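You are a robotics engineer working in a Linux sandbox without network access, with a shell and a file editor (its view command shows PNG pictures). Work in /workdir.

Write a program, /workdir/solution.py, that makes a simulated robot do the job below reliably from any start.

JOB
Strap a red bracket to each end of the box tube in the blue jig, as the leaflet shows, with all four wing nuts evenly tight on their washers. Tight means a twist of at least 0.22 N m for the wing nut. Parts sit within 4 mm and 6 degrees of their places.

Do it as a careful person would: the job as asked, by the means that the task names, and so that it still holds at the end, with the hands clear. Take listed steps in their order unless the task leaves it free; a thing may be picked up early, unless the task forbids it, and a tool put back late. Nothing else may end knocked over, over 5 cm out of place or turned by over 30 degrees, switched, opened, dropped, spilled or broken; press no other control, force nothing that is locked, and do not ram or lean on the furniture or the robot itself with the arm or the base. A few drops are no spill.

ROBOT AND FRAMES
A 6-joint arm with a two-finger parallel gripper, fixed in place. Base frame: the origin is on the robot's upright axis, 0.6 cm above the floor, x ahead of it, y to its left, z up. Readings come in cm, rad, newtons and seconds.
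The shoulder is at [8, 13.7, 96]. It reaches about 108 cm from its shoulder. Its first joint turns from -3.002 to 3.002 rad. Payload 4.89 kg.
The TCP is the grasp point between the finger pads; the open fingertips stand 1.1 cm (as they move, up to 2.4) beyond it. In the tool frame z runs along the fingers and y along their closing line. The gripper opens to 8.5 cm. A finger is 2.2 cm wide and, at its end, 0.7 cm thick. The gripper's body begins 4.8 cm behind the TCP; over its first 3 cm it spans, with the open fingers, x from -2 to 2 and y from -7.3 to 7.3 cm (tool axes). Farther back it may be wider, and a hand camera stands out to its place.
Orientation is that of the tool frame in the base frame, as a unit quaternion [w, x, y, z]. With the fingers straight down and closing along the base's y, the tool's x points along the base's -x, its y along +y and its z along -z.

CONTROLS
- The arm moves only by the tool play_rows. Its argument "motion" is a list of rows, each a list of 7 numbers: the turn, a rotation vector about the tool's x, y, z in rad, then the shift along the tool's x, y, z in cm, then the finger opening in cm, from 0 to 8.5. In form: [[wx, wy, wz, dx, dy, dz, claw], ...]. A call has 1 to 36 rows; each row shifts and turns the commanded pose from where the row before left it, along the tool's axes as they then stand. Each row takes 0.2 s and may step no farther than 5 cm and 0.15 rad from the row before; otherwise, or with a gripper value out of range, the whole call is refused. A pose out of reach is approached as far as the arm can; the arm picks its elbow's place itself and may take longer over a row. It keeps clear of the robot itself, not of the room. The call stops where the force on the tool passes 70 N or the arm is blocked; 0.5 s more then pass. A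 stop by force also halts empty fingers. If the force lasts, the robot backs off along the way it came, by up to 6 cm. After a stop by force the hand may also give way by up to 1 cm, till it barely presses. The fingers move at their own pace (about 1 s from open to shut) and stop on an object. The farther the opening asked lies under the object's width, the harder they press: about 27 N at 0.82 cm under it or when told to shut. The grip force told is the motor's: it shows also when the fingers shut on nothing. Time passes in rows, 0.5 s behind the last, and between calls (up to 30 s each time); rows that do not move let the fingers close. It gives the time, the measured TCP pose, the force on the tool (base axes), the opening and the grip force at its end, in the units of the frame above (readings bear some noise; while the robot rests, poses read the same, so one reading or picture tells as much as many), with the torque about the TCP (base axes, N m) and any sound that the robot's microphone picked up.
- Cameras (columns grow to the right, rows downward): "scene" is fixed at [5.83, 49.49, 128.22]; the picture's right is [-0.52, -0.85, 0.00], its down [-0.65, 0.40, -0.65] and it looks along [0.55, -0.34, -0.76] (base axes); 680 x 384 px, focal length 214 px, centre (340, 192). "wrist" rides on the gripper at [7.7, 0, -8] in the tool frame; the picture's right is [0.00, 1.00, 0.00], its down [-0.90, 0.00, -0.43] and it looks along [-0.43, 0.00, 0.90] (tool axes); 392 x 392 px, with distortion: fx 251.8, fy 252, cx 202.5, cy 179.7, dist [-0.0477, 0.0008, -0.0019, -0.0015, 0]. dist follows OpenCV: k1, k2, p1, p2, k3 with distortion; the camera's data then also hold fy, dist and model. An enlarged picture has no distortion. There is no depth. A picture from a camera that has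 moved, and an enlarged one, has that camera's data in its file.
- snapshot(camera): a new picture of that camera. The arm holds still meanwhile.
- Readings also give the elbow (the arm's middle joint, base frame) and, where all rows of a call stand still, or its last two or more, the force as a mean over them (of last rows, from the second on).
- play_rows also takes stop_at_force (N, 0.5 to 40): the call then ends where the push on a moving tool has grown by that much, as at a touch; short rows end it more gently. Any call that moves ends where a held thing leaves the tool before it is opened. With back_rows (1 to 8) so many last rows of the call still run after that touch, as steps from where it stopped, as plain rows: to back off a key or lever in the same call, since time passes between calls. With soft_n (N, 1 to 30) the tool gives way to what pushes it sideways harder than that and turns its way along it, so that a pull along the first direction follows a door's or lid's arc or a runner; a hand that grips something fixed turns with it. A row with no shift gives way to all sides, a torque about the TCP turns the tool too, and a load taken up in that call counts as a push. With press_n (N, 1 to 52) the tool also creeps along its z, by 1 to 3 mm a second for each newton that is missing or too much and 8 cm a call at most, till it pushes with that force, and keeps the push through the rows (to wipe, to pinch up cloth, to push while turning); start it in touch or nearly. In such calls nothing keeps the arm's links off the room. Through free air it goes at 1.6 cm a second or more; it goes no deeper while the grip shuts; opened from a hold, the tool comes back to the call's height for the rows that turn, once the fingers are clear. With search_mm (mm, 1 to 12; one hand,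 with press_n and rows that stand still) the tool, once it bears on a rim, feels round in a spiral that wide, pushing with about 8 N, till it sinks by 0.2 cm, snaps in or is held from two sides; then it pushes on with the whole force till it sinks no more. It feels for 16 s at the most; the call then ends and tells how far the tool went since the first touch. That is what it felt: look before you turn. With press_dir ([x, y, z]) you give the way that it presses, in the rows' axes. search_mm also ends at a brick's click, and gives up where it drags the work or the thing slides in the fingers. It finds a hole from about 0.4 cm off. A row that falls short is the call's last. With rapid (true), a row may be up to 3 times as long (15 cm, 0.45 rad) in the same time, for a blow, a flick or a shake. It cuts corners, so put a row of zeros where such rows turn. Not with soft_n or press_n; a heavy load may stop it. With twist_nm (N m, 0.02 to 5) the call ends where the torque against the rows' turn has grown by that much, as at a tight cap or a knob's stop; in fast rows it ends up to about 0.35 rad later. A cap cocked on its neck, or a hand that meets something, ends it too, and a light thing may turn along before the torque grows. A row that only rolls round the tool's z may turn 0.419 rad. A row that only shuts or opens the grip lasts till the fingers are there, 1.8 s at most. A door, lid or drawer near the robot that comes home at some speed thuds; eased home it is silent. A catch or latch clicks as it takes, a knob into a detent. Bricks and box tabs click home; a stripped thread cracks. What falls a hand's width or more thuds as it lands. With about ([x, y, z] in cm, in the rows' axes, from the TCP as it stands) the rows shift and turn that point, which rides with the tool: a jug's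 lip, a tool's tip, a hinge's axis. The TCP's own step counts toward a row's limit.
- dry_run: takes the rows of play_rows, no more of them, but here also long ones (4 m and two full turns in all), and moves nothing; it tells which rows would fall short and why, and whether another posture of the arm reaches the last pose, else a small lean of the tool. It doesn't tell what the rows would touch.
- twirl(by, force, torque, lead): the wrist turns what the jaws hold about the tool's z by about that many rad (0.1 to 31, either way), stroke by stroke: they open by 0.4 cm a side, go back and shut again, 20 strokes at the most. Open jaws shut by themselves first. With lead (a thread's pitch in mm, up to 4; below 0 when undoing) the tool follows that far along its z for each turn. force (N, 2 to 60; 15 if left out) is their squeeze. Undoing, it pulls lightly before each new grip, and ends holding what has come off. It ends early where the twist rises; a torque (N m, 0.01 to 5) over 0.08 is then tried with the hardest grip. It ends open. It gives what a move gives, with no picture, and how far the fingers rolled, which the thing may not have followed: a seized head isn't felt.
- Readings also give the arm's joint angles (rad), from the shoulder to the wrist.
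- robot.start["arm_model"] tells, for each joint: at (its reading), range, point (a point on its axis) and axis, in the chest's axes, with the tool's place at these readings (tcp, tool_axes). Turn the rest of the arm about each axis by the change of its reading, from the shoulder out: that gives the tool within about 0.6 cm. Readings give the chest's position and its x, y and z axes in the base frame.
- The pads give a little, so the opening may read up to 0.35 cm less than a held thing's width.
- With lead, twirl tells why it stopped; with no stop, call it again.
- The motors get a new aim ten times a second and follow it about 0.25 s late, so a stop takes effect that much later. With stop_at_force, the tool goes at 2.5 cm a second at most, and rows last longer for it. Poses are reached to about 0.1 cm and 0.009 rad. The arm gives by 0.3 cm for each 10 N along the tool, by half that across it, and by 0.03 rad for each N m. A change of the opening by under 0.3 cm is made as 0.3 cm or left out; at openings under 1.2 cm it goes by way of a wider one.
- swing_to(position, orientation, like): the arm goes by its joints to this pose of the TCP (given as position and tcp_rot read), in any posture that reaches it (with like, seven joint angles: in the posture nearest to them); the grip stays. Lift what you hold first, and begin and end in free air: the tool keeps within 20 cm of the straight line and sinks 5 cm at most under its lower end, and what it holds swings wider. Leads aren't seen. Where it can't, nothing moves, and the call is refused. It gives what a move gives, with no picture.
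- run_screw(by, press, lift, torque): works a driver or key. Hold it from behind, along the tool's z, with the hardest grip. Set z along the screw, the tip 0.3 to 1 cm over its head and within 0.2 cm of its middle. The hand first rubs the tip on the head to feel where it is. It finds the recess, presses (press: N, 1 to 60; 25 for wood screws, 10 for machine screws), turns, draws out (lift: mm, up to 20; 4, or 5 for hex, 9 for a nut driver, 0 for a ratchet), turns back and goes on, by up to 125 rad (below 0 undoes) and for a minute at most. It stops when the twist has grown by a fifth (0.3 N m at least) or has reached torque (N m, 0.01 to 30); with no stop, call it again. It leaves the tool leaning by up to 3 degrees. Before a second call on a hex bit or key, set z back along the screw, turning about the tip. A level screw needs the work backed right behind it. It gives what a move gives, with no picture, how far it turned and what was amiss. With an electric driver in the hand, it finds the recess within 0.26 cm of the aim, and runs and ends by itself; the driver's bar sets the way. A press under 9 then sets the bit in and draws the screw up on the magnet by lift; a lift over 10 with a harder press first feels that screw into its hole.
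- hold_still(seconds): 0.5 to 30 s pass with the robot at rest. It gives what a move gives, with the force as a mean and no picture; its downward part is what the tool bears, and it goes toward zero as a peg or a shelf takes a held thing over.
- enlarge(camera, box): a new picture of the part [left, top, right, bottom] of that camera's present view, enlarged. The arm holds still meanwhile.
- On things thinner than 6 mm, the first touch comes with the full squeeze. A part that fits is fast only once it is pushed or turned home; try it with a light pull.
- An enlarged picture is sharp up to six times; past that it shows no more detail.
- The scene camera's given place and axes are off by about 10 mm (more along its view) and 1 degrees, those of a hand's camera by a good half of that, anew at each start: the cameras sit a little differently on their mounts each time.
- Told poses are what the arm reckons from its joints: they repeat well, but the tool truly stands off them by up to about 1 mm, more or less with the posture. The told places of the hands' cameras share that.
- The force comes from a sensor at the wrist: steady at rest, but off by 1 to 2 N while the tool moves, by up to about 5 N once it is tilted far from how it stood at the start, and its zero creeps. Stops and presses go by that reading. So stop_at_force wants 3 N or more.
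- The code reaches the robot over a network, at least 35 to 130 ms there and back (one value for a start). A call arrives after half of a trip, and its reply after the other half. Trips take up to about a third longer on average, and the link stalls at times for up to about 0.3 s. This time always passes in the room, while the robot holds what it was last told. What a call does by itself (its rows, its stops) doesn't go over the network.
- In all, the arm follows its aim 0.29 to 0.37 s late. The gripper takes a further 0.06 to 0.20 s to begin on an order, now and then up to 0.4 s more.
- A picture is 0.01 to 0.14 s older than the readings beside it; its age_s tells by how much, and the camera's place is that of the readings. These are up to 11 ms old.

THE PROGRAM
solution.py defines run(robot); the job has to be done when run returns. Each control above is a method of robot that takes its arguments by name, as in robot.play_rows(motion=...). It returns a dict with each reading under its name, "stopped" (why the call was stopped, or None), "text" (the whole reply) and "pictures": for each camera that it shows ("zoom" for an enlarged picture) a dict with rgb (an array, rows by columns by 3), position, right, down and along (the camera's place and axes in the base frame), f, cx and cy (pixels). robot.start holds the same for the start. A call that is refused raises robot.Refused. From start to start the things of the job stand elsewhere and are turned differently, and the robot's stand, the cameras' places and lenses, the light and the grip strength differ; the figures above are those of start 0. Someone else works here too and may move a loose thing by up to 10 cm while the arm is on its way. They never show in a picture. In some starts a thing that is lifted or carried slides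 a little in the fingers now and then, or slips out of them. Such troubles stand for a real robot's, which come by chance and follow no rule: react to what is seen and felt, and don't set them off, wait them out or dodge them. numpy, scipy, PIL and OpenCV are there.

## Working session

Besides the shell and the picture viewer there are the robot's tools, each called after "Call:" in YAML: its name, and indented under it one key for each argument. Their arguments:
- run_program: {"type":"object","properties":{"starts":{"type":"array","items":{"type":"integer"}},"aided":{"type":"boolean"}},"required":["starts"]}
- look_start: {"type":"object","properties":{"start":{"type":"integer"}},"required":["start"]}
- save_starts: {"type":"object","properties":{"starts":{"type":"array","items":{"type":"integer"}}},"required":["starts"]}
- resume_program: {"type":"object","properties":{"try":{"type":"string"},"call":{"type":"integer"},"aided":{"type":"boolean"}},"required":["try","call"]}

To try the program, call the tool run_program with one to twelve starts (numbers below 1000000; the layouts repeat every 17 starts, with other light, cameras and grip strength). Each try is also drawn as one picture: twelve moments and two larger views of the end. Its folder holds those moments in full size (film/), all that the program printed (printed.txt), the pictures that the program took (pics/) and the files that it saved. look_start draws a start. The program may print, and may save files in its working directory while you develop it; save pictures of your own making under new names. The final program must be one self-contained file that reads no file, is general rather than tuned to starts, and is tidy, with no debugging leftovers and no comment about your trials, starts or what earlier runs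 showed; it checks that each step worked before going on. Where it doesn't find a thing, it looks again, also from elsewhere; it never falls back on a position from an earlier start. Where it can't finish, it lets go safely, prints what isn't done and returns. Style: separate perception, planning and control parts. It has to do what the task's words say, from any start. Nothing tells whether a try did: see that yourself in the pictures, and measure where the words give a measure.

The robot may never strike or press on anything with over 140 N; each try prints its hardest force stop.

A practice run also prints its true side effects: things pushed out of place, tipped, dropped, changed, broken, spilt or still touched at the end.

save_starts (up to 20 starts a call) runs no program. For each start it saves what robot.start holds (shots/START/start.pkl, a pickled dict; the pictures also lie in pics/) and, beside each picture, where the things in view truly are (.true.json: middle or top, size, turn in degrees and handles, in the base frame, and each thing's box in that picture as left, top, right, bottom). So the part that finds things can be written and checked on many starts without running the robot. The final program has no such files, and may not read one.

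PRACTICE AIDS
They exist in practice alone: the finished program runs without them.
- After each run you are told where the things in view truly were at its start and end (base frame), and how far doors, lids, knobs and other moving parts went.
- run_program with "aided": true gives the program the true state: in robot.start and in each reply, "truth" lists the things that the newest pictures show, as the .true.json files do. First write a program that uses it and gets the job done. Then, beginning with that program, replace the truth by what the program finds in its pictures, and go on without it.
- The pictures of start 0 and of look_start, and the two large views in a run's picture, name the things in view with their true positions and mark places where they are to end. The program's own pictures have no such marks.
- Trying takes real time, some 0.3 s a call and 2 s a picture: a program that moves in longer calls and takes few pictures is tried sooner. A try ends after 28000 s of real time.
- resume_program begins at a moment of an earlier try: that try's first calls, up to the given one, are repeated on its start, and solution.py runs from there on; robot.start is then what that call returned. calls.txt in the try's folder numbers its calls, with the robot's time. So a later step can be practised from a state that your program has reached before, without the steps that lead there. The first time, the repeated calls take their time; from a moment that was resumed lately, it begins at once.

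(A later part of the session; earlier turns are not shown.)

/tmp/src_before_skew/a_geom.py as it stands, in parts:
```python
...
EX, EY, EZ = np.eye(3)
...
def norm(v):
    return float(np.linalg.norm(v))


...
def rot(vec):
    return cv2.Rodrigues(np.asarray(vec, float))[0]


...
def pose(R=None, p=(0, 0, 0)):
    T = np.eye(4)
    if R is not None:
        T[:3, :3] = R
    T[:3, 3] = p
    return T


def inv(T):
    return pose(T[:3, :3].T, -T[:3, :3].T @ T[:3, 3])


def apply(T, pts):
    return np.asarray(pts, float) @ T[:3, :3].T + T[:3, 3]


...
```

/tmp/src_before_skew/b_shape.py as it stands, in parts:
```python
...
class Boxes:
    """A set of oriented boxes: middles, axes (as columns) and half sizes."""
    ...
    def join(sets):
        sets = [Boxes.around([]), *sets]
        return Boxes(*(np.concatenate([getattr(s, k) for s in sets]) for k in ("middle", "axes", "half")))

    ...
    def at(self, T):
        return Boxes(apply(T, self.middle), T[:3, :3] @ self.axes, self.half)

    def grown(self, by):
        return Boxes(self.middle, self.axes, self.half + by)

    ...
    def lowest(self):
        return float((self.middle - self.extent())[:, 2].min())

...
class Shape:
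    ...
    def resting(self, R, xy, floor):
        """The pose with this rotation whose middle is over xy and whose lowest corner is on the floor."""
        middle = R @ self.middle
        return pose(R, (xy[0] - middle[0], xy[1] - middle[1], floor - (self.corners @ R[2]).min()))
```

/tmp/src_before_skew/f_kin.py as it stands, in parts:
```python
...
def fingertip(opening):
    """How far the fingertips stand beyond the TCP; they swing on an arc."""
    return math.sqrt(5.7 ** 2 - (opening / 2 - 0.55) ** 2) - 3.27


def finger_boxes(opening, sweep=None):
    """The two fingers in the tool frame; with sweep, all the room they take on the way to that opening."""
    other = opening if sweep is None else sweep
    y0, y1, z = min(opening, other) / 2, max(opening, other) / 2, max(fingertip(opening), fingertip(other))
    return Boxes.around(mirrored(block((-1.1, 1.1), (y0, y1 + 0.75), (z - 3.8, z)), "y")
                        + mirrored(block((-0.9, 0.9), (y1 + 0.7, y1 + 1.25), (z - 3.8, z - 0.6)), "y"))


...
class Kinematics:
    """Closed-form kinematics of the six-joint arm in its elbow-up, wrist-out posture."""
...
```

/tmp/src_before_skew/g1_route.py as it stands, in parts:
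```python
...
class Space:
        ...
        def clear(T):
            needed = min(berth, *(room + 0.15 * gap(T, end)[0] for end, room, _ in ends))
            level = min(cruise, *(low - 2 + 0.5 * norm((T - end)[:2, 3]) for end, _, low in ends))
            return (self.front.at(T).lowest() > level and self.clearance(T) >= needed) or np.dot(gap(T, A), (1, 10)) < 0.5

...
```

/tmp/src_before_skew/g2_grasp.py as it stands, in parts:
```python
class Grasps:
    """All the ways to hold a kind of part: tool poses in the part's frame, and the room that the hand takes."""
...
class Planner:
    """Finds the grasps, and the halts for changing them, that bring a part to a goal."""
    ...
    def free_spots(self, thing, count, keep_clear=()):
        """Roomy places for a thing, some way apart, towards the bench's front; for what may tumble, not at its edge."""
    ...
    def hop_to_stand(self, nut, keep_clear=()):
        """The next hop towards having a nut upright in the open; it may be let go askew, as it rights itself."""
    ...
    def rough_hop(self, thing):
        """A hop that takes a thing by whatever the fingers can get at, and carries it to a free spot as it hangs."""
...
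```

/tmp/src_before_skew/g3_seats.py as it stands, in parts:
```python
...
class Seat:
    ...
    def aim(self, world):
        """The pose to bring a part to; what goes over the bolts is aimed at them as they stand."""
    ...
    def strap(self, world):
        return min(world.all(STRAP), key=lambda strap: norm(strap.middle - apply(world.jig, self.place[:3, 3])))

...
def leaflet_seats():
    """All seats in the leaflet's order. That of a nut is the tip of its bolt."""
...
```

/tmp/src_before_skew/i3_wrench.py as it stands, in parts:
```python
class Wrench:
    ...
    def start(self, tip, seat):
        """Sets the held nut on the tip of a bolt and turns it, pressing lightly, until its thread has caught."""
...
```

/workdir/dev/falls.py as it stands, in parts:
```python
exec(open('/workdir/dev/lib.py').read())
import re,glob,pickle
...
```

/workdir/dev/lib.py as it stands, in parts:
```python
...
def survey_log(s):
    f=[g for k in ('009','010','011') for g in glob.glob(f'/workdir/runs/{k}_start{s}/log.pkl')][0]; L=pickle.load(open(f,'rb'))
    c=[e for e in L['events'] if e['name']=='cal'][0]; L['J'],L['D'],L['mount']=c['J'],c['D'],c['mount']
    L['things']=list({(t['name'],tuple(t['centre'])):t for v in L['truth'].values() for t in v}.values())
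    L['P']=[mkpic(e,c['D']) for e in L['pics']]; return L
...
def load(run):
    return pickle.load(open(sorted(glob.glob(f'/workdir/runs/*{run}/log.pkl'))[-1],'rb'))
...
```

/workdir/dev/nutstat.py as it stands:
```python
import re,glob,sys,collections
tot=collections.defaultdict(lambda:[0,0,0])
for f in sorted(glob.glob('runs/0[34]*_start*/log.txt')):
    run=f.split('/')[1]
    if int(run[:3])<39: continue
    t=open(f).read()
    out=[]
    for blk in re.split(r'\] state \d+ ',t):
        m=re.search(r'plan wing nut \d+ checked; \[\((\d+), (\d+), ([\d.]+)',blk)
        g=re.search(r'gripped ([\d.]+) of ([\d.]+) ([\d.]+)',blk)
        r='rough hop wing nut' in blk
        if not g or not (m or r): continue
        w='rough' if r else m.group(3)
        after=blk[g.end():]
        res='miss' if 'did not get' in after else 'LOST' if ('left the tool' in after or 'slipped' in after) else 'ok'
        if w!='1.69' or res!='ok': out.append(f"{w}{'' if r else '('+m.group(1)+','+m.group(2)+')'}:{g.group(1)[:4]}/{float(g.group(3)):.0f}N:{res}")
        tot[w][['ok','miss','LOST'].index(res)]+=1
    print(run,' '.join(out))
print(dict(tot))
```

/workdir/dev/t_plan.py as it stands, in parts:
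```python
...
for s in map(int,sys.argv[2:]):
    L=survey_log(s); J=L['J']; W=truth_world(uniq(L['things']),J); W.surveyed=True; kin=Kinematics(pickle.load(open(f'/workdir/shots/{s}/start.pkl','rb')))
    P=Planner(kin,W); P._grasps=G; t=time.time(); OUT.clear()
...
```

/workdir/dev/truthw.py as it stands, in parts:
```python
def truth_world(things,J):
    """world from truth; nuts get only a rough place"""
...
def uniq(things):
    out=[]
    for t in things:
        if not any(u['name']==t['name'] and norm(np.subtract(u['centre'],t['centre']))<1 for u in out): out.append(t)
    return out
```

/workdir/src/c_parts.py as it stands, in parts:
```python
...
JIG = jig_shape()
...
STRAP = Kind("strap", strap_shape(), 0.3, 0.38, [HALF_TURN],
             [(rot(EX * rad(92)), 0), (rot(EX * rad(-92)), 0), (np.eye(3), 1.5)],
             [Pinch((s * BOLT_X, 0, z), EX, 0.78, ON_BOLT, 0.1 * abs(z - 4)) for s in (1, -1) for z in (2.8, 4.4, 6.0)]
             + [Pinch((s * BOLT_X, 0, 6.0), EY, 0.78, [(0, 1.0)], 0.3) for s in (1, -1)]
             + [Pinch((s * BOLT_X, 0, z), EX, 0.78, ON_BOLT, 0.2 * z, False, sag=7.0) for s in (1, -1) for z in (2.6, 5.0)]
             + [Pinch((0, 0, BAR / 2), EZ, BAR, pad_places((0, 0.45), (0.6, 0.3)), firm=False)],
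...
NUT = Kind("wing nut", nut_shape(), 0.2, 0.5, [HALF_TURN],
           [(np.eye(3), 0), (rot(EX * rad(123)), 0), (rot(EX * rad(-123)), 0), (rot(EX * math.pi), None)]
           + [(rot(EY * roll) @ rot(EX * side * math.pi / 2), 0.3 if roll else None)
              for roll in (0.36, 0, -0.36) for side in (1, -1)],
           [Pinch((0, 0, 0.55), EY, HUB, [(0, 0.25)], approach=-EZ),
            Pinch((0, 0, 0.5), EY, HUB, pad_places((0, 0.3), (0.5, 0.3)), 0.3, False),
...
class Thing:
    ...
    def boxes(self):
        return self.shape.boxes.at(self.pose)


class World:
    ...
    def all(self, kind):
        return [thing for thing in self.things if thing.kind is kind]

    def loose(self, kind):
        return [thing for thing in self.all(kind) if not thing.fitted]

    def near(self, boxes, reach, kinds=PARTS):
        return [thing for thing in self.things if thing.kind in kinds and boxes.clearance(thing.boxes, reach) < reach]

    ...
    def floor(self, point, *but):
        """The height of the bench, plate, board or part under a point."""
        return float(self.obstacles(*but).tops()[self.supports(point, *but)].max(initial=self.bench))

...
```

```bash
cd /workdir && cat > dev/t_skew.py <<'EOF'
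exec(open('/workdir/dev/lib.py').read())
G={}; OUT=[]
def DEV(*a): OUT.append(str(a[-1]).replace(' ','') if a[0]=='plan' else 'ROUGH')
def desc(W,n,hop):
    tool=n.pose@hop.grasp; fl=W.floor(n.middle,n)
    skew=math.asin(min(1,abs(hop.grasp[1,1])))
    tips=np.array([(s*1.9,y,1.25) for s in (1,-1) for y in (-.16,.16)]+[(s*1.85,y,1.8) for s in (1,-1) for y in (-.16,.16)])
    loc=apply(inv(hop.grasp),tips); d=fingertip(hop.width)-loc[:,2]
    a,b=loc[:4,1].argmin(),loc[:4,1].argmax()
    return f"up {n.pose[2,2]:.2f} roll {n.pose[2,0]:.2f} skew {skew:.2f} w {hop.width:.2f} clear {finger_boxes(hop.width).at(tool).lowest()-fl:.2f} contacts x {loc[a,0]:.2f},{loc[b,0]:.2f} d {d[a]:.2f},{d[b]:.2f} (top {d[a+4]:.2f},{d[b+4]:.2f}) tgt h {apply(hop.target,n.shape.corners)[:,2].min()-W.bench:.2f} tilt {math.acos(min(1,hop.target[2,2])):.2f} fing {finger_boxes(hop.width).at(hop.target@hop.grasp).lowest()-W.bench:.2f}"
for s in map(int,sys.argv[1:]):
    L=survey_log(s); J=L['J']; W=truth_world(uniq(L['things']),J); W.surveyed=True; kin=Kinematics(pickle.load(open(f'/workdir/shots/{s}/start.pkl','rb')))
    P=Planner(kin,W); P._grasps=G; t=time.time(); OUT.clear()
    zone = Boxes.join([JIG.boxes.at(W.jig).grown(2.5), *(strap.boxes for strap in W.loose(STRAP))])
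    def go(n):
        hop=P.hop_to_stand(n,[sp for st in W.loose(STRAP)[:1] for sp in P.free_spots(st,1)]) or P.rough_hop(n)
        print(s,OUT[-1] if OUT else None,desc(W,n,hop) if hop else None,flush=True)
        if hop: n.pose=hop.target
    early=W.near(zone,2.5,[NUT])
    for n in early: go(n)
    for seat in leaflet_seats()[:9]:
        th=min(W.loose(seat.kind),key=lambda t:norm(t.middle-seat.aim(W)[:3,3]),default=None)
        if th is None: continue
        th.pose=J@seat.place; th.fitted=True
    for n in sorted(W.all(NUT),key=lambda n:n not in early):
        if n.pose[2,2]<0.8: go(n)
        W.things.remove(n)
EOF
nproc; export OMP_NUM_THREADS=1 OPENBLAS_NUM_THREADS=1; (for g in "0 1 2 3 4" "5 6 7 8" "9 10 11 12" "13 14 15 16"; do python dev/t_skew.py $g > /tmp/sk_${g// /_}.txt 2>&1 & done; wait); cat /tmp/sk_*.txt
```

```text
2
0 [(10,10,3.8,1.5)] up 1.00 roll 0.00 skew 0.00 w 3.80 clear 0.99 contacts x -0.87,-0.87 d 0.23,0.23 (top 0.77,0.77) tgt h 0.00 tilt 0.00 fing 0.99
0 ROUGH up -0.54 roll 0.00 skew 0.65 w 1.94 clear 0.47 contacts x 1.56,-1.28 d -0.19,-0.80 (top -0.54,-1.13) tgt h 0.00 tilt 2.15 fing 0.47
0 [(0,0,3.8,0.9)] up 1.00 roll 0.00 skew 0.00 w 3.80 clear 1.10 contacts x -0.16,-0.16 d 0.15,0.15 (top 0.70,0.70) tgt h 0.00 tilt 0.00 fing 1.10
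0 [(30,46,3.8,3.2)] up 0.00 roll 0.00 skew 0.00 w 3.80 clear 0.60 contacts x -0.84,-0.84 d -0.05,-0.05 (top 0.23,0.23) tgt h 0.00 tilt 0.25 fing 0.02
0 [(7,7,3.8,0.6),(63,46,3.8,2.6)] up -0.54 roll 0.00 skew 0.00 w 3.80 clear 0.12 contacts x 0.18,0.18 d 0.19,0.19 (top -0.16,-0.16) tgt h 0.00 tilt 2.15 fing 0.12
1 [(10,10,3.8,0.6)] up 1.00 roll 0.00 skew 0.00 w 3.80 clear 0.91 contacts x -0.14,-0.14 d 0.12,0.12 (top 0.67,0.67) tgt h 0.00 tilt 0.00 fing 0.91
1 [(30,46,3.8,1.6)] up 0.00 roll 0.00 skew 0.00 w 3.80 clear 0.39 contacts x -0.69,-0.69 d 0.11,0.11 (top 0.39,0.39) tgt h 0.00 tilt 0.25 fing 0.02
1 [(30,46,3.8,1.5)] up 0.00 roll 0.00 skew 0.00 w 3.80 clear 0.08 contacts x 0.01,0.01 d 0.06,0.06 (top 0.34,0.34) tgt h 0.00 tilt 0.25 fing 0.56
1 [(30,3,3.8,0.7),(53,44,3.8,3.0)] up 0.00 roll 0.00 skew 0.00 w 3.80 clear 0.08 contacts x 0.17,0.17 d 0.16,0.16 (top -0.11,-0.11) tgt h 0.00 tilt 2.15 fing 0.20
2 [(40,36,3.8,1.4)] up 0.00 roll 0.00 skew 0.00 w 3.80 clear 0.06 contacts x -0.63,-0.63 d 0.41,0.41 (top 0.77,0.77) tgt h 0.00 tilt 0.25 fing 0.04
2 [(10,66,3.8,1.9)] up 0.00 roll 0.00 skew 0.00 w 3.80 clear 0.16 contacts x 0.07,0.07 d 0.33,0.33 (top 0.42,0.42) tgt h 0.00 tilt 0.25 fing 0.31
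2 ROUGH up 0.00 roll 0.00 skew 0.06 w 3.16 clear 0.25 contacts x 2.30,-0.37 d 0.92,-0.01 (top 1.02,0.12) tgt h 0.00 tilt 1.57 fing 0.25
2 [(40,36,3.8,1.4)] up 0.00 roll 0.00 skew 0.00 w 3.80 clear 0.06 contacts x -0.63,-0.63 d 0.41,0.41 (top 0.77,0.77) tgt h 0.00 tilt 0.25 fing 0.04
3 [(40,36,3.8,1.4)] up 0.00 roll 0.00 skew 0.00 w 3.80 clear 0.06 contacts x -0.63,-0.63 d 0.41,0.41 (top 0.77,0.77) tgt h 0.00 tilt 0.25 fing 0.04
3 [(3,3,3.8,2.2),(63,46,3.8,2.6)] up -0.54 roll 0.00 skew 0.00 w 3.80 clear 0.27 contacts x -1.02,-1.02 d 0.05,0.05 (top -0.22,-0.22) tgt h 0.00 tilt 2.15 fing 0.27
3 [(10,11,2.0,1.7),(5,65,3.74768346593081,5.5)] up 0.00 roll 0.00 skew 0.00 w 2.00 clear 0.26 contacts x 1.84,1.84 d -0.09,-0.09 (top -0.08,-0.08) tgt h 0.00 tilt 1.57 fing 0.25
3 [(63,46,3.8,2.6)] up -0.54 roll 0.00 skew 0.00 w 3.80 clear 0.01 contacts x 0.69,0.69 d 0.11,0.11 (top 0.39,0.39) tgt h 0.00 tilt 0.25 fing 0.02
3 [(10,65,3.792050939838107,3.4)] up 0.00 roll -0.35 skew 0.19 w 3.79 clear 0.05 contacts x 0.95,0.95 d 0.55,0.15 (top 0.54,0.16) tgt h 0.00 tilt 0.45 fing 0.99
3 [(0,64,3.8,2.4)] up 0.00 roll 0.00 skew 0.00 w 3.80 clear 0.35 contacts x 0.10,0.10 d 0.34,0.34 (top 0.34,0.34) tgt h 0.00 tilt 0.45 fing 0.38
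4 [(40,36,3.8,1.4)] up 0.00 roll 0.00 skew 0.00 w 3.80 clear 0.06 contacts x 0.63,0.63 d 0.41,0.41 (top 0.77,0.77) tgt h 0.00 tilt 0.25 fing 0.04
4 [(10,66,3.8,1.9)] up 0.00 roll 0.00 skew 0.00 w 3.80 clear 0.16 contacts x 0.07,0.07 d 0.33,0.33 (top 0.42,0.42) tgt h 0.00 tilt 0.25 fing 0.31
4 ROUGH up -0.54 roll 0.00 skew 0.62 w 1.91 clear 0.34 contacts x -0.41,2.40 d -0.65,0.19 (top -1.08,-0.25) tgt h 0.00 tilt 2.15 fing 0.34
4 ROUGH up 0.00 roll 0.00 skew 0.01 w 3.25 clear 0.22 contacts x 1.85,-0.51 d 0.98,-0.13 (top 0.76,-0.32) tgt h 0.00 tilt 1.57 fing 0.22
13 [(0,64,3.8,2.4)] up 0.00 roll 0.00 skew 0.00 w 3.80 clear 0.35 contacts x -0.10,-0.10 d 0.34,0.34 (top 0.34,0.34) tgt h 0.00 tilt 0.45 fing 0.38
13 [(9,7,3.8,1.5),(53,44,3.8,3.0)] up -0.75 roll 0.00 skew 0.00 w 3.80 clear 0.04 contacts x 0.88,0.88 d 0.24,0.24 (top -0.11,-0.11) tgt h 0.00 tilt 2.15 fing 0.16
13 [(53,44,3.8,2.8)] up -0.54 roll 0.00 skew 0.00 w 3.80 clear 0.01 contacts x -0.66,-0.66 d 0.12,0.12 (top 0.30,0.30) tgt h 0.00 tilt 0.45 fing 0.11
13 [(20,56,3.8,1.8)] up 0.00 roll 0.00 skew 0.00 w 3.80 clear -0.00 contacts x -0.04,-0.04 d 0.32,0.32 (top 0.50,0.50) tgt h 0.00 tilt 0.25 fing 0.33
14 [(0,64,3.8,2.8)] up 0.00 roll 0.00 skew 0.00 w 3.80 clear 0.25 contacts x 0.70,0.70 d 0.44,0.44 (top 0.44,0.44) tgt h 0.00 tilt 0.45 fing 0.87
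14 [(29,3,3.8,2.1),(63,46,3.8,2.6)] up -0.02 roll 0.00 skew 0.00 w 3.80 clear 0.59 contacts x 1.02,1.02 d 0.05,0.05 (top -0.22,-0.22) tgt h 0.00 tilt 2.15 fing 0.27
14 [(11,65,3.792050939838107,4.5)] up 0.00 roll 0.00 skew 0.19 w 3.79 clear -0.00 contacts x 0.95,0.95 d 0.55,0.15 (top 0.54,0.16) tgt h 0.00 tilt 0.45 fing 0.99
14 [(63,46,3.8,2.6)] up -0.54 roll 0.00 skew 0.00 w 3.80 clear 0.01 contacts x 0.69,0.69 d 0.11,0.11 (top 0.39,0.39) tgt h 0.00 tilt 0.25 fing 0.02
14 [(20,56,3.8,1.5)] up 0.00 roll 0.00 skew 0.00 w 3.80 clear -0.00 contacts x 0.04,0.04 d 0.32,0.32 (top 0.50,0.50) tgt h 0.00 tilt 0.25 fing 0.33
15 [(40,36,3.8,1.4)] up 0.00 roll 0.00 skew 0.00 w 3.80 clear 0.06 contacts x -0.63,-0.63 d 0.41,0.41 (top 0.77,0.77) tgt h 0.00 tilt 0.25 fing 0.04
15 ROUGH up 0.17 roll 0.00 skew 0.13 w 3.17 clear 0.33 contacts x -0.31,2.38 d 0.57,0.88 (top 0.66,0.98) tgt h 0.00 tilt 1.40 fing 0.33
15 [(10,23,3.8,0.8),(53,44,3.8,3.0)] up 0.00 roll 0.00 skew 0.00 w 3.80 clear 0.24 contacts x -0.57,-0.57 d 0.16,0.16 (top 0.06,0.06) tgt h 0.00 tilt 2.15 fing 0.07
15 [(60,30,3.8,2.0)] up 0.00 roll 0.00 skew 0.00 w 3.80 clear 0.35 contacts x -0.79,-0.79 d 0.13,0.13 (top 0.61,0.61) tgt h 0.00 tilt 0.00 fing 0.19
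16 [(0,21,2.0,2.2),(5,65,3.74768346593081,5.5)] up 0.00 roll 0.00 skew 0.00 w 2.00 clear 0.45 contacts x 1.90,1.90 d 0.24,0.24 (top 0.24,0.24) tgt h 0.00 tilt 1.57 fing 0.08
16 [(10,65,3.792050939838107,3.4)] up 0.00 roll -0.35 skew 0.19 w 3.79 clear 0.05 contacts x -0.95,-0.95 d 0.15,0.55 (top 0.16,0.54) tgt h 0.00 tilt 0.45 fing 0.99
16 [(0,64,3.8,2.5)] up 0.00 roll 0.00 skew 0.00 w 3.80 clear 0.25 contacts x 0.70,0.70 d 0.44,0.44 (top 0.44,0.44) tgt h 0.00 tilt 0.45 fing 0.87
16 [(10,54,3.8,2.0)] up 0.00 roll 0.00 skew 0.00 w 3.80 clear 0.16 contacts x 0.07,0.07 d 0.33,0.33 (top 0.42,0.42) tgt h 0.00 tilt 0.45 fing 0.40
16 [(11,65,3.792050939838107,4.0)] up 0.00 roll 0.00 skew 0.19 w 3.79 clear -0.00 contacts x 0.95,0.95 d 0.55,0.15 (top 0.54,0.16) tgt h 0.00 tilt 0.45 fing 0.99
5 [(11,65,3.792050939838107,4.2)] up 0.00 roll 0.00 skew 0.19 w 3.79 clear -0.00 contacts x -0.95,-0.95 d 0.55,0.15 (top 0.54,0.16) tgt h 0.00 tilt 0.45 fing 0.99
5 ROUGH up 0.00 roll 0.00 skew 0.00 w 3.74 clear 0.15 contacts x 0.32,-0.92 d 0.54,0.54 (top 0.54,0.54) tgt h 0.00 tilt 1.57 fing 0.15
5 [(20,56,3.8,2.8)] up 0.00 roll 0.00 skew 0.00 w 3.80 clear 0.05 contacts x 0.89,0.89 d -0.04,-0.04 (top 0.14,0.14) tgt h 0.00 tilt 0.25 fing 1.23
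5 [(20,13,3.8,0.7),(53,56,3.8,2.8)] up 0.00 roll 0.00 skew 0.00 w 3.80 clear 0.23 contacts x 0.15,0.15 d 0.13,0.13 (top -0.05,-0.05) tgt h 0.00 tilt 2.15 fing 0.02
5 [(40,36,3.8,1.4)] up 0.00 roll 0.00 skew 0.00 w 3.80 clear 0.06 contacts x -0.63,-0.63 d 0.41,0.41 (top 0.77,0.77) tgt h 0.00 tilt 0.25 fing 0.04
6 [(30,9,2.0,3.1),(5,65,3.74768346593081,5.5)] up 0.00 roll 0.00 skew 0.00 w 2.00 clear -0.05 contacts x 1.73,1.73 d 1.21,1.21 (top 1.19,1.19) tgt h 0.00 tilt 1.57 fing 0.27
6 [(50,26,3.8,1.5)] up 0.00 roll 0.00 skew 0.00 w 3.80 clear 0.08 contacts x -0.66,-0.66 d 0.42,0.42 (top 0.84,0.84) tgt h 0.00 tilt 0.25 fing 0.24
6 [(20,56,3.8,2.4)] up 0.00 roll 0.00 skew 0.00 w 3.80 clear 0.23 contacts x -0.04,-0.04 d 0.07,0.07 (top 0.25,0.25) tgt h 0.00 tilt 0.25 fing 0.47
6 ROUGH up -0.54 roll 0.00 skew 0.49 w 2.94 clear 0.28 contacts x 1.91,-1.26 d 0.15,0.42 (top -0.15,0.12) tgt h 0.00 tilt 2.15 fing 0.28
6 [(10,65,3.792050939838107,3.4)] up 0.00 roll 0.35 skew 0.19 w 3.79 clear 0.05 contacts x -0.95,-0.95 d 0.55,0.15 (top 0.54,0.16) tgt h 0.00 tilt 0.45 fing 0.99
6 [(3,3,3.8,0.5),(53,44,3.8,3.0)] up -0.54 roll 0.00 skew 0.00 w 3.80 clear 0.20 contacts x 0.17,0.17 d 0.16,0.16 (top -0.11,-0.11) tgt h 0.00 tilt 2.15 fing 0.20
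7 [(0,64,3.8,2.6)] up 0.00 roll 0.00 skew 0.00 w 3.80 clear 0.35 contacts x -0.10,-0.10 d 0.34,0.34 (top 0.34,0.34) tgt h 0.00 tilt 0.45 fing 0.38
7 [(40,36,3.8,1.4)] up 0.00 roll 0.00 skew 0.00 w 3.80 clear 0.06 contacts x -0.63,-0.63 d 0.41,0.41 (top 0.77,0.77) tgt h 0.00 tilt 0.25 fing 0.04
7 [(40,36,3.8,1.4)] up 0.00 roll 0.00 skew 0.00 w 3.80 clear 0.06 contacts x -0.63,-0.63 d 0.41,0.41 (top 0.77,0.77) tgt h 0.00 tilt 0.25 fing 0.04
7 ROUGH up 0.00 roll 0.00 skew 0.00 w 3.13 clear 0.50 contacts x 1.61,-1.30 d 0.19,0.19 (top 0.19,0.19) tgt h 0.00 tilt 1.57 fing 0.50
8 [(53,44,3.8,2.9)] up -0.54 roll 0.00 skew 0.00 w 3.80 clear 0.01 contacts x -0.66,-0.66 d 0.12,0.12 (top 0.30,0.30) tgt h 0.00 tilt 0.45 fing 0.11
8 ROUGH up -0.54 roll 0.00 skew 0.80 w 1.94 clear -0.19 contacts x 1.39,-1.66 d -0.72,0.42 (top -1.05,0.06) tgt h 0.00 tilt 2.15 fing -0.19
8 [(53,44,3.8,2.7)] up -0.54 roll 0.00 skew 0.00 w 3.80 clear 0.01 contacts x -0.66,-0.66 d 0.12,0.12 (top 0.30,0.30) tgt h 0.00 tilt 0.45 fing 0.11
8 [(20,56,3.8,1.7)] up 0.00 roll 0.00 skew 0.00 w 3.80 clear -0.00 contacts x -0.04,-0.04 d 0.32,0.32 (top 0.50,0.50) tgt h 0.00 tilt 0.25 fing 0.33
9 ROUGH up -0.33 roll 0.00 skew 0.31 w 2.72 clear 0.26 contacts x -2.01,1.57 d 0.30,0.60 (top 0.12,0.42) tgt h 0.00 tilt 1.90 fing 0.26
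9 [(9,74,3.8,3.3)] up -0.33 roll 0.00 skew 0.00 w 3.80 clear 0.01 contacts x 0.13,0.13 d 0.36,0.36 (top 0.26,0.26) tgt h 0.00 tilt 0.45 fing 0.39
9 [(20,56,3.8,1.5)] up 0.00 roll 0.00 skew 0.00 w 3.80 clear -0.00 contacts x 0.04,0.04 d 0.32,0.32 (top 0.50,0.50) tgt h 0.00 tilt 0.25 fing 0.33
9 [(10,66,3.8,1.9)] up 0.00 roll 0.00 skew 0.00 w 3.80 clear 0.16 contacts x 0.07,0.07 d 0.33,0.33 (top 0.42,0.42) tgt h 0.00 tilt 0.25 fing 0.31
9 [(40,36,3.8,1.4)] up 0.00 roll 0.00 skew 0.00 w 3.80 clear 0.06 contacts x -0.63,-0.63 d 0.41,0.41 (top 0.77,0.77) tgt h 0.00 tilt 0.25 fing 0.04
10 [(10,10,3.792050939838107,1.9)] up 1.00 roll 0.00 skew 0.19 w 3.79 clear 0.83 contacts x -0.58,-0.19 d 0.13,0.20 (top 0.67,0.74) tgt h 0.00 tilt 0.00 fing 0.83
10 [(10,11,2.0,2.5),(5,65,3.74768346593081,5.5)] up 0.00 roll 0.00 skew 0.00 w 2.00 clear 0.26 contacts x 1.84,1.84 d -0.09,-0.09 (top -0.08,-0.08) tgt h 0.00 tilt 1.57 fing 0.25
10 [(10,65,3.792050939838107,3.4)] up 0.00 roll -0.35 skew 0.19 w 3.79 clear 0.05 contacts x 0.95,0.95 d 0.55,0.15 (top 0.54,0.16) tgt h 0.00 tilt 0.45 fing 0.99
10 [(0,21,2.0,2.1),(5,65,3.74768346593081,5.5)] up 0.00 roll 0.00 skew 0.00 w 2.00 clear 0.45 contacts x 1.90,1.90 d 0.24,0.24 (top 0.24,0.24) tgt h 0.00 tilt 1.57 fing 0.08
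10 [(30,46,3.8,2.3)] up 0.00 roll 0.00 skew 0.00 w 3.80 clear 0.39 contacts x 0.69,0.69 d 0.11,0.11 (top 0.39,0.39) tgt h 0.00 tilt 0.25 fing 0.02
11 [(10,10,3.792050939838107,0.8)] up 1.00 roll 0.00 skew 0.19 w 3.79 clear 0.93 contacts x 0.02,0.41 d 0.13,0.20 (top 0.67,0.74) tgt h 0.00 tilt 0.00 fing 0.93
11 [(53,44,3.8,3.6)] up -0.54 roll 0.00 skew 0.00 w 3.80 clear 0.01 contacts x -0.66,-0.66 d 0.12,0.12 (top 0.30,0.30) tgt h 0.00 tilt 0.45 fing 0.11
11 [(0,64,3.8,3.1)] up 0.00 roll 0.00 skew 0.00 w 3.80 clear 0.25 contacts x -0.70,-0.70 d 0.44,0.44 (top 0.44,0.44) tgt h 0.00 tilt 0.45 fing 0.87
11 ROUGH up 0.03 roll 0.00 skew 0.03 w 2.78 clear 0.18 contacts x -1.85,1.67 d 0.87,0.55 (top 0.89,0.57) tgt h 0.00 tilt 1.54 fing 0.18
12 [(43,54,3.8,3.0)] up -0.54 roll 0.00 skew 0.00 w 3.80 clear 0.06 contacts x -0.53,-0.53 d -0.03,-0.03 (top 0.06,0.06) tgt h 0.00 tilt 0.45 fing 0.12
12 ROUGH up -0.42 roll 0.00 skew 0.42 w 1.86 clear 0.18 contacts x -2.32,0.40 d 0.89,-0.36 (top 0.52,-0.70) tgt h 0.00 tilt 2.01 fing 0.18
12 [(0,21,2.0,2.6),(5,65,3.74768346593081,5.5)] up 0.00 roll 0.00 skew 0.00 w 2.00 clear 0.45 contacts x 1.90,1.90 d 0.24,0.24 (top 0.24,0.24) tgt h 0.00 tilt 1.57 fing 0.08
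12 [(35,27,3.8,1.1),(63,46,3.8,2.6)] up -0.42 roll 0.00 skew 0.00 w 3.80 clear 0.13 contacts x -0.89,-0.89 d 0.31,0.31 (top -0.17,-0.17) tgt h 0.00 tilt 2.15 fing 0.06
12 [(10,65,3.792050939838107,3.4)] up 0.00 roll 0.35 skew 0.19 w 3.79 clear 0.05 contacts x -0.95,-0.95 d 0.55,0.15 (top 0.54,0.16) tgt h 0.00 tilt 0.45 fing 0.99
12 [(20,56,3.8,1.5)] up 0.00 roll 0.00 skew 0.00 w 3.80 clear -0.00 contacts x 0.04,0.04 d 0.32,0.32 (top 0.50,0.50) tgt h 0.00 tilt 0.25 fing 0.33
```

```bash
cd /workdir && cat > dev/t_skew2.py <<'EOF'
exec(open('/workdir/dev/lib.py').read())
g=Grasps(NUT)
R=rot(EY*0.36)@rot(EX*math.pi/2)
T=NUT.shape.resting(R,np.zeros(3),0.0)
print(T, apply(T,NUT.shape.corners)[:,2].min())
rows=[]
for k,G in enumerate(g.poses):
    tool=T@G
    if g.width[k]>3.5 and tool[2,2]<-0.75:
        low=g.boxes([k]).at(T).lowest(); shut=finger_boxes(g.width[k]).at(tool).lowest()
        tips=np.array([(s*1.9,y,1.25) for s in (1,-1) for y in (-.16,.16)])
        loc=apply(inv(G),tips); d=fingertip(g.width[k])-loc[:,2]; a,b=loc[:,1].argmin(),loc[:,1].argmax()
        if low>-0.15: rows.append((round(g.width[k],3),round(math.degrees(math.atan2(G[2,2],abs(G[1,2])))),round(abs(loc[a,0]),2),round(min(d[a],d[b]),2),round(low,3),round(shut,3),round(g.cost[k],2)))
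for r in sorted(set(rows)): print(*r)
EOF
python dev/t_skew2.py; python dev/nutstat.py 2>&1 | tail -40
```

```text
[[ 0.936  0.352  0.    -0.   ]
 [ 0.     0.    -1.     1.015]
 [-0.352  0.936  0.     0.845]
 [ 0.     0.     0.     1.   ]] 0.0
3.748 -41 0.32 0.08 -0.032 -0.009 3.51
3.748 -41 0.77 0.08 -0.032 -0.009 3.51
3.748 -31 0.16 0.09 -0.135 -0.112 3.31
3.748 -31 0.41 0.09 -0.01 0.012 3.51
3.748 -31 0.51 0.09 -0.135 -0.112 3.31
3.748 -31 0.76 0.09 -0.01 0.012 3.51
3.748 -21 0.26 0.11 -0.066 -0.044 3.31
3.748 -21 0.51 0.11 -0.066 -0.044 3.31
3.748 -21 0.51 0.11 0.019 0.041 3.51
3.748 -21 0.76 0.11 0.019 0.041 3.51
3.748 -10 0.38 0.12 0.011 0.034 3.31
3.748 -10 0.48 0.28 -0.128 -0.106 2.98
3.748 -10 0.5 0.12 0.011 0.034 3.31
3.748 -10 0.6 0.28 -0.128 -0.106 2.98
3.748 -10 0.63 0.12 0.055 0.077 3.51
3.748 -10 0.75 0.12 0.055 0.077 3.51
3.748 0 0.1 0.25 -0.014 0.009 2.89
3.748 0 0.5 0.14 0.096 0.118 3.31
3.748 0 0.6 0.3 -0.064 -0.041 2.98
3.748 0 0.7 0.14 0.096 0.118 3.31
3.748 0 0.75 0.14 0.096 0.118 3.51
3.748 0 0.8 0.3 -0.064 -0.041 2.98
3.748 0 0.95 0.14 0.096 0.118 3.51
3.748 10 0.58 0.16 0.011 0.034 3.31
3.748 10 0.68 0.32 -0.128 -0.106 2.98
3.748 10 0.7 0.16 0.011 0.034 3.31
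3.748 10 0.8 0.32 -0.128 -0.106 2.98
3.748 10 0.83 0.16 0.055 0.077 3.51
3.748 10 0.95 0.16 0.055 0.077 3.51
3.748 21 0.45 0.17 -0.066 -0.044 3.31
3.748 21 0.69 0.17 -0.066 -0.044 3.31
3.748 21 0.7 0.17 0.019 0.041 3.51
3.748 21 0.94 0.17 0.019 0.041 3.51
3.748 31 0.33 0.19 -0.135 -0.112 3.31
3.748 31 0.58 0.19 -0.01 0.012 3.51
3.748 31 0.69 0.19 -0.135 -0.112 3.31
3.748 31 0.94 0.19 -0.01 0.012 3.51
3.748 41 0.47 0.2 -0.032 -0.009 3.51
3.748 41 0.93 0.2 -0.032 -0.009 3.51
3.792 -41 0.51 0.09 -0.116 -0.074 1.27
3.792 -41 0.77 0.09 -0.116 -0.074 1.27
3.792 -30 0.56 0.1 -0.095 -0.053 1.27
3.792 -30 0.76 0.1 -0.095 -0.053 1.27
3.792 -20 0.62 0.12 -0.067 -0.025 1.27
3.792 -20 0.62 0.2 -0.141 -0.099 1.03
3.792 -20 0.76 0.12 -0.067 -0.025 1.27
3.792 -20 0.76 0.2 -0.141 -0.099 1.03
3.792 -10 0.68 0.13 -0.033 0.01 1.27
3.792 -10 0.68 0.21 -0.11 -0.068 1.03
3.792 -10 0.75 0.13 -0.033 0.01 1.27
3.792 -10 0.75 0.21 -0.11 -0.068 1.03
3.792 0 0.1 0.23 -0.071 -0.029 0.73
3.792 0 0.5 0.23 -0.071 -0.029 0.83
3.792 0 0.7 0.23 -0.071 -0.029 0.83
3.792 0 0.75 0.15 0.008 0.05 1.27
3.792 0 0.75 0.23 -0.071 -0.029 1.03
3.792 0 0.95 0.15 0.008 0.05 1.27
3.792 0 0.95 0.23 -0.071 -0.029 1.03
3.792 10 0.88 0.17 -0.033 0.01 1.27
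3.792 10 0.88 0.25 -0.11 -0.068 1.03
3.792 10 0.95 0.17 -0.033 0.01 1.27
3.792 10 0.95 0.25 -0.11 -0.068 1.03
3.792 20 0.81 0.18 -0.067 -0.025 1.27
3.792 20 0.81 0.26 -0.141 -0.099 1.03
3.792 20 0.94 0.18 -0.067 -0.025 1.27
3.792 20 0.94 0.26 -0.141 -0.099 1.03
3.792 30 0.73 0.2 -0.095 -0.053 1.27
3.792 30 0.94 0.2 -0.095 -0.053 1.27
3.792 41 0.67 0.21 -0.116 -0.074 1.27
3.792 41 0.93 0.21 -0.116 -0.074 1.27
040_start4 3.8(40,36):2.12/23N:LOST rough:1.75/15N:ok
041_start66 3.8(40,36):3.76/18N:ok 3.7(50,27):0.36/5N:ok 3.8(10,23):3.76/18N:ok 3.8(53,44):3.76/18N:ok rough:1.60/18N:ok 3.76(6,65):3.69/16N:ok
041_start67 2.0(1,1):1.99/19N:ok 3.76(6,65):3.71/17N:ok 3.8(10,54):3.74/18N:ok 3.8(0,64):3.74/18N:ok 3.76(6,65):3.71/17N:ok
041_start71 rough:3.12/25N:ok 3.76(6,65):3.72/23N:ok 2.0(0,21):1.89/25N:ok 3.76(6,65):3.69/24N:LOST 3.8(43,54):3.75/27N:ok 3.76(6,65):3.72/25N:ok 3.8(0,64):3.75/26N:ok
041_start80 3.8(43,54):3.76/26N:ok rough:2.92/26N:ok 2.0(1,1):1.96/30N:ok 3.76(12,75):3.72/25N:ok 3.76(6,65):3.72/27N:ok 3.76(6,65):3.68/23N:ok
041_start81 3.8(16,17):3.76/39N:LOST 3.8(0,64):3.76/39N:ok rough:1.88/41N:ok 3.76(6,6):3.72/31N:ok 3.76(6,65):3.64/26N:ok 3.8(20,56):3.76/38N:ok 3.76(10,10):0.00/62N:miss
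041_start89 3.8(40,36):0.00/61N:miss 3.76(6,65):3.67/20N:ok 3.8(10,66):3.77/23N:LOST rough:1.27/28N:ok 3.76(6,65):3.72/20N:ok rough:0.96/40N:LOST rough:1.56/34N:ok
042_start0 3.76(6,65):3.71/16N:ok 3.8(10,10):3.74/15N:ok rough:1.01/17N:ok 3.8(0,0):3.74/15N:ok 3.7(50,27):3.63/17N:LOST 3.7(50,27):3.63/15N:LOST 2.0(1,1):1.99/14N:ok 3.76(6,65):3.71/26N:ok 3.76(6,65):3.71/15N:ok 1.69(0,0):1.68/27N:LOST
042_start10 3.76(10,10):3.72/20N:ok 2.0(9,9):1.95/20N:ok 3.8(0,0):3.75/20N:ok 3.76(6,65):3.72/19N:ok 3.8(30,46):3.75/20N:ok 2.0(1,1):2.01/20N:ok 3.76(6,65):3.72/19N:ok 3.8(43,54):3.75/20N:ok
042_start12 3.8(43,54):3.77/18N:ok 2.0(1,1):2.00/18N:ok rough:1.36/17N:ok 3.76(12,66):3.71/20N:ok 3.8(0,0):3.77/17N:ok
042_start14 3.76(6,65):3.68/21N:ok 2.0(1,1):2.00/30N:ok 3.8(1,64):3.77/30N:ok rough:3.28/30N:ok 2.0(1,1):1.96/32N:ok
042_start2 3.8(40,36):3.74/16N:ok 3.76(6,65):3.71/16N:ok 3.76(6,65):3.67/18N:LOST rough:1.56/17N:LOST 3.8(40,36):3.74/16N:ok rough:1.01/28N:ok 3.8(53,44):3.74/16N:LOST 3.8(33,64):3.74/17N:ok
042_start5 rough:3.13/25N:ok 3.8(20,44):0.99/40N:ok rough:3.56/25N:ok 3.8(47,36):3.75/26N:ok rough:1.61/30N:ok 3.8(0,0):3.75/20N:ok 3.8(0,0):3.75/20N:ok
042_start6 rough:1.31/17N:ok rough:1.29/18N:ok 3.76(6,65):3.73/18N:ok 3.8(50,26):3.75/18N:ok rough:1.68/20N:ok rough:3.04/17N:ok 3.8(33,64):3.75/18N:ok 2.0(21,21):1.91/18N:ok 3.8(53,44):3.75/18N:ok 3.76(6,65):3.73/19N:ok 1.69(0,0):1.68/34N:LOST
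042_start8 rough:1.92/46N:ok 3.8(53,44):3.76/45N:ok 3.8(53,44):3.76/45N:ok 3.8(11,0):3.76/44N:ok 3.8(20,56):3.76/44N:ok 3.76(12,75):3.71/36N:ok
043_start1 3.8(30,46):3.76/18N:ok 3.8(10,10):3.76/18N:ok
043_start12 3.8(43,54):3.77/17N:ok 2.0(1,1):1.97/19N:ok rough:1.45/17N:ok
043_start14 2.0(1,1):2.00/32N:ok 3.76(6,65):3.72/27N:ok 3.8(2,64):3.77/29N:ok
043_start15 3.76(6,65):3.72/28N:ok
043_start4 3.8(40,36):3.65/24N:ok
043_start5 rough:3.07/25N:ok 3.8(20,56):3.75/26N:LOST rough:3.56/25N:ok 3.8(0,0):3.75/20N:ok
043_start7 
043_start9 rough:0.00/59N:miss 3.8(0,0):3.75/23N:ok
044_start102 3.8(10,10):3.73/18N:ok 3.76(6,65):3.73/19N:LOST rough:0.00/33N:miss rough:1.65/18N:ok 3.76(21,45):3.75/30N:ok rough:1.07/22N:LOST 3.76(10,10):3.73/18N:ok 3.76(6,65):3.73/21N:ok 3.8(20,20):3.75/18N:ok
044_start103 3.8(30,46):3.76/32N:ok 3.76(10,10):3.71/24N:ok 3.76(6,65):3.71/23N:ok rough:0.99/47N:ok 3.76(6,65):3.71/27N:ok
044_start104 3.8(40,36):3.78/25N:ok 1.69(0,0):1.66/60N:LOST 3.8(10,66):2.59/28N:ok rough:0.99/36N:ok 3.76(12,75):3.71/23N:ok 3.8(40,36):3.78/24N:ok
044_start106 3.8(40,36):1.59/19N:ok 3.8(10,66):3.77/16N:ok rough:3.25/18N:ok 3.76(6,65):3.71/17N:ok rough:1.88/18N:ok 3.8(23,74):3.77/16N:ok
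044_start107 rough:3.07/19N:ok 3.8(20,56):3.75/19N:ok rough:3.69/18N:ok 3.8(3,3):3.75/19N:ok 3.8(53,44):3.75/19N:ok 3.76(6,65):3.69/17N:LOST 3.76(6,65):3.72/17N:ok 3.8(40,36):3.75/18N:ok
044_start108 rough:1.16/19N:ok 3.76(6,65):3.73/17N:ok 3.8(50,26):3.76/17N:ok 3.76(21,45):3.76/16N:ok 3.76(6,65):3.73/16N:ok
044_start109 3.8(33,64):3.74/45N:ok 3.76(12,55):3.71/35N:LOST 3.76(6,65):3.71/35N:ok rough:3.08/42N:ok 3.76(6,65):3.71/36N:ok
044_start110 3.8(40,36):0.00/64N:miss rough:1.85/16N:ok 3.76(21,45):0.00/60N:miss 3.76(6,65):3.72/22N:LOST 2.0(19,19):1.00/39N:ok 2.0(11,11):1.92/22N:ok 3.76(6,65):0.00/59N:miss 3.76(12,75):0.00/46N:miss 3.76(21,45):0.00/59N:miss 3.76(6,65):0.00/60N:miss 3.8(3,3):3.76/25N:ok 3.8(63,46):3.76/23N:ok 3.76(6,65):0.00/57N:miss rough:1.00/43N:ok 3.76(6,65):3.72/22N:LOST 3.76(6,65):0.00/59N:miss 3.8(0,0):3.76/22N:ok 3.8(20,56):3.76/23N:ok
044_start111 rough:1.75/20N:ok 3.76(6,65):3.72/31N:ok 3.8(10,66):3.77/33N:ok 3.76(6,65):3.72/33N:ok 3.8(40,36):3.77/33N:ok
044_start112 2.0(19,19):1.48/22N:ok 3.8(22,56):3.74/35N:ok 3.76(6,65):3.59/27N:ok 3.8(30,46):3.74/35N:ok 2.0(1,1):1.95/37N:ok 3.76(6,65):3.71/33N:ok
044_start113 3.8(0,64):3.76/39N:ok 3.76(10,10):3.72/38N:ok 3.8(43,54):3.76/46N:ok rough:1.92/50N:ok 3.76(6,65):3.72/43N:ok
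044_start116 2.0(1,1):1.96/18N:ok 3.76(6,65):3.72/18N:ok 3.76(6,65):3.72/17N:ok 3.76(6,65):3.72/18N:LOST rough:1.32/18N:ok 3.8(3,3):3.76/18N:ok 3.8(53,44):3.76/18N:ok 3.76(6,65):3.72/17N:ok
045_start110 2.0(10,11):1.92/24N:ok rough:3.76/22N:ok rough:0.33/35N:ok rough:0.33/24N:ok rough:1.56/18N:ok rough:3.76/23N:ok rough:3.76/20N:ok rough:3.76/22N:ok rough:3.76/22N:ok rough:0.33/69N:ok rough:0.33/69N:ok rough:0.33/70N:ok rough:0.33/69N:ok rough:0.33/60N:LOST rough:3.76/23N:LOST rough:3.76/22N:LOST rough:1.85/40N:ok 3.76(6,6):1.92/34N:ok rough:3.76/23N:ok rough:3.76/23N:LOST 3.76(6,6):1.56/34N:ok rough:1.60/23N:LOST rough:3.76/23N:ok rough:0.33/21N:LOST rough:3.76/23N:ok rough:0.33/24N:ok rough:0.33/23N:ok rough:0.33/26N:ok rough:0.33/16N:ok rough:0.33/66N:ok rough:0.33/69N:ok rough:0.33/69N:ok rough:0.33/30N:ok rough:0.33/17N:ok rough:0.33/16N:ok rough:3.76/22N:ok rough:3.76/21N:ok rough:0.33/69N:ok rough:0.33/69N:LOST rough:1.56/19N:ok rough:1.60/23N:ok rough:0.33/69N:ok rough:0.33/27N:ok rough:0.33/25N:ok rough:0.33/69N:ok rough:0.33/69N:ok
045_start63 rough:1.60/38N:ok 3.76(6,6):3.72/31N:LOST rough:1.56/44N:ok
045_start67 2.0(10,11):1.91/16N:ok 3.76(6,6):3.67/17N:ok
045_start89 2.0(10,11):1.92/23N:LOST 3.76(6,6):3.72/21N:ok 2.0(1,1):1.97/27N:ok 3.76(6,6):3.72/20N:ok
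{'3.8': [76, 4, 5], '3.76': [61, 10, 10], '1.69': [111, 0, 3], 'rough': [79, 5, 10], '2.0': [25, 0, 1], '3.7': [1, 0, 2]}
```

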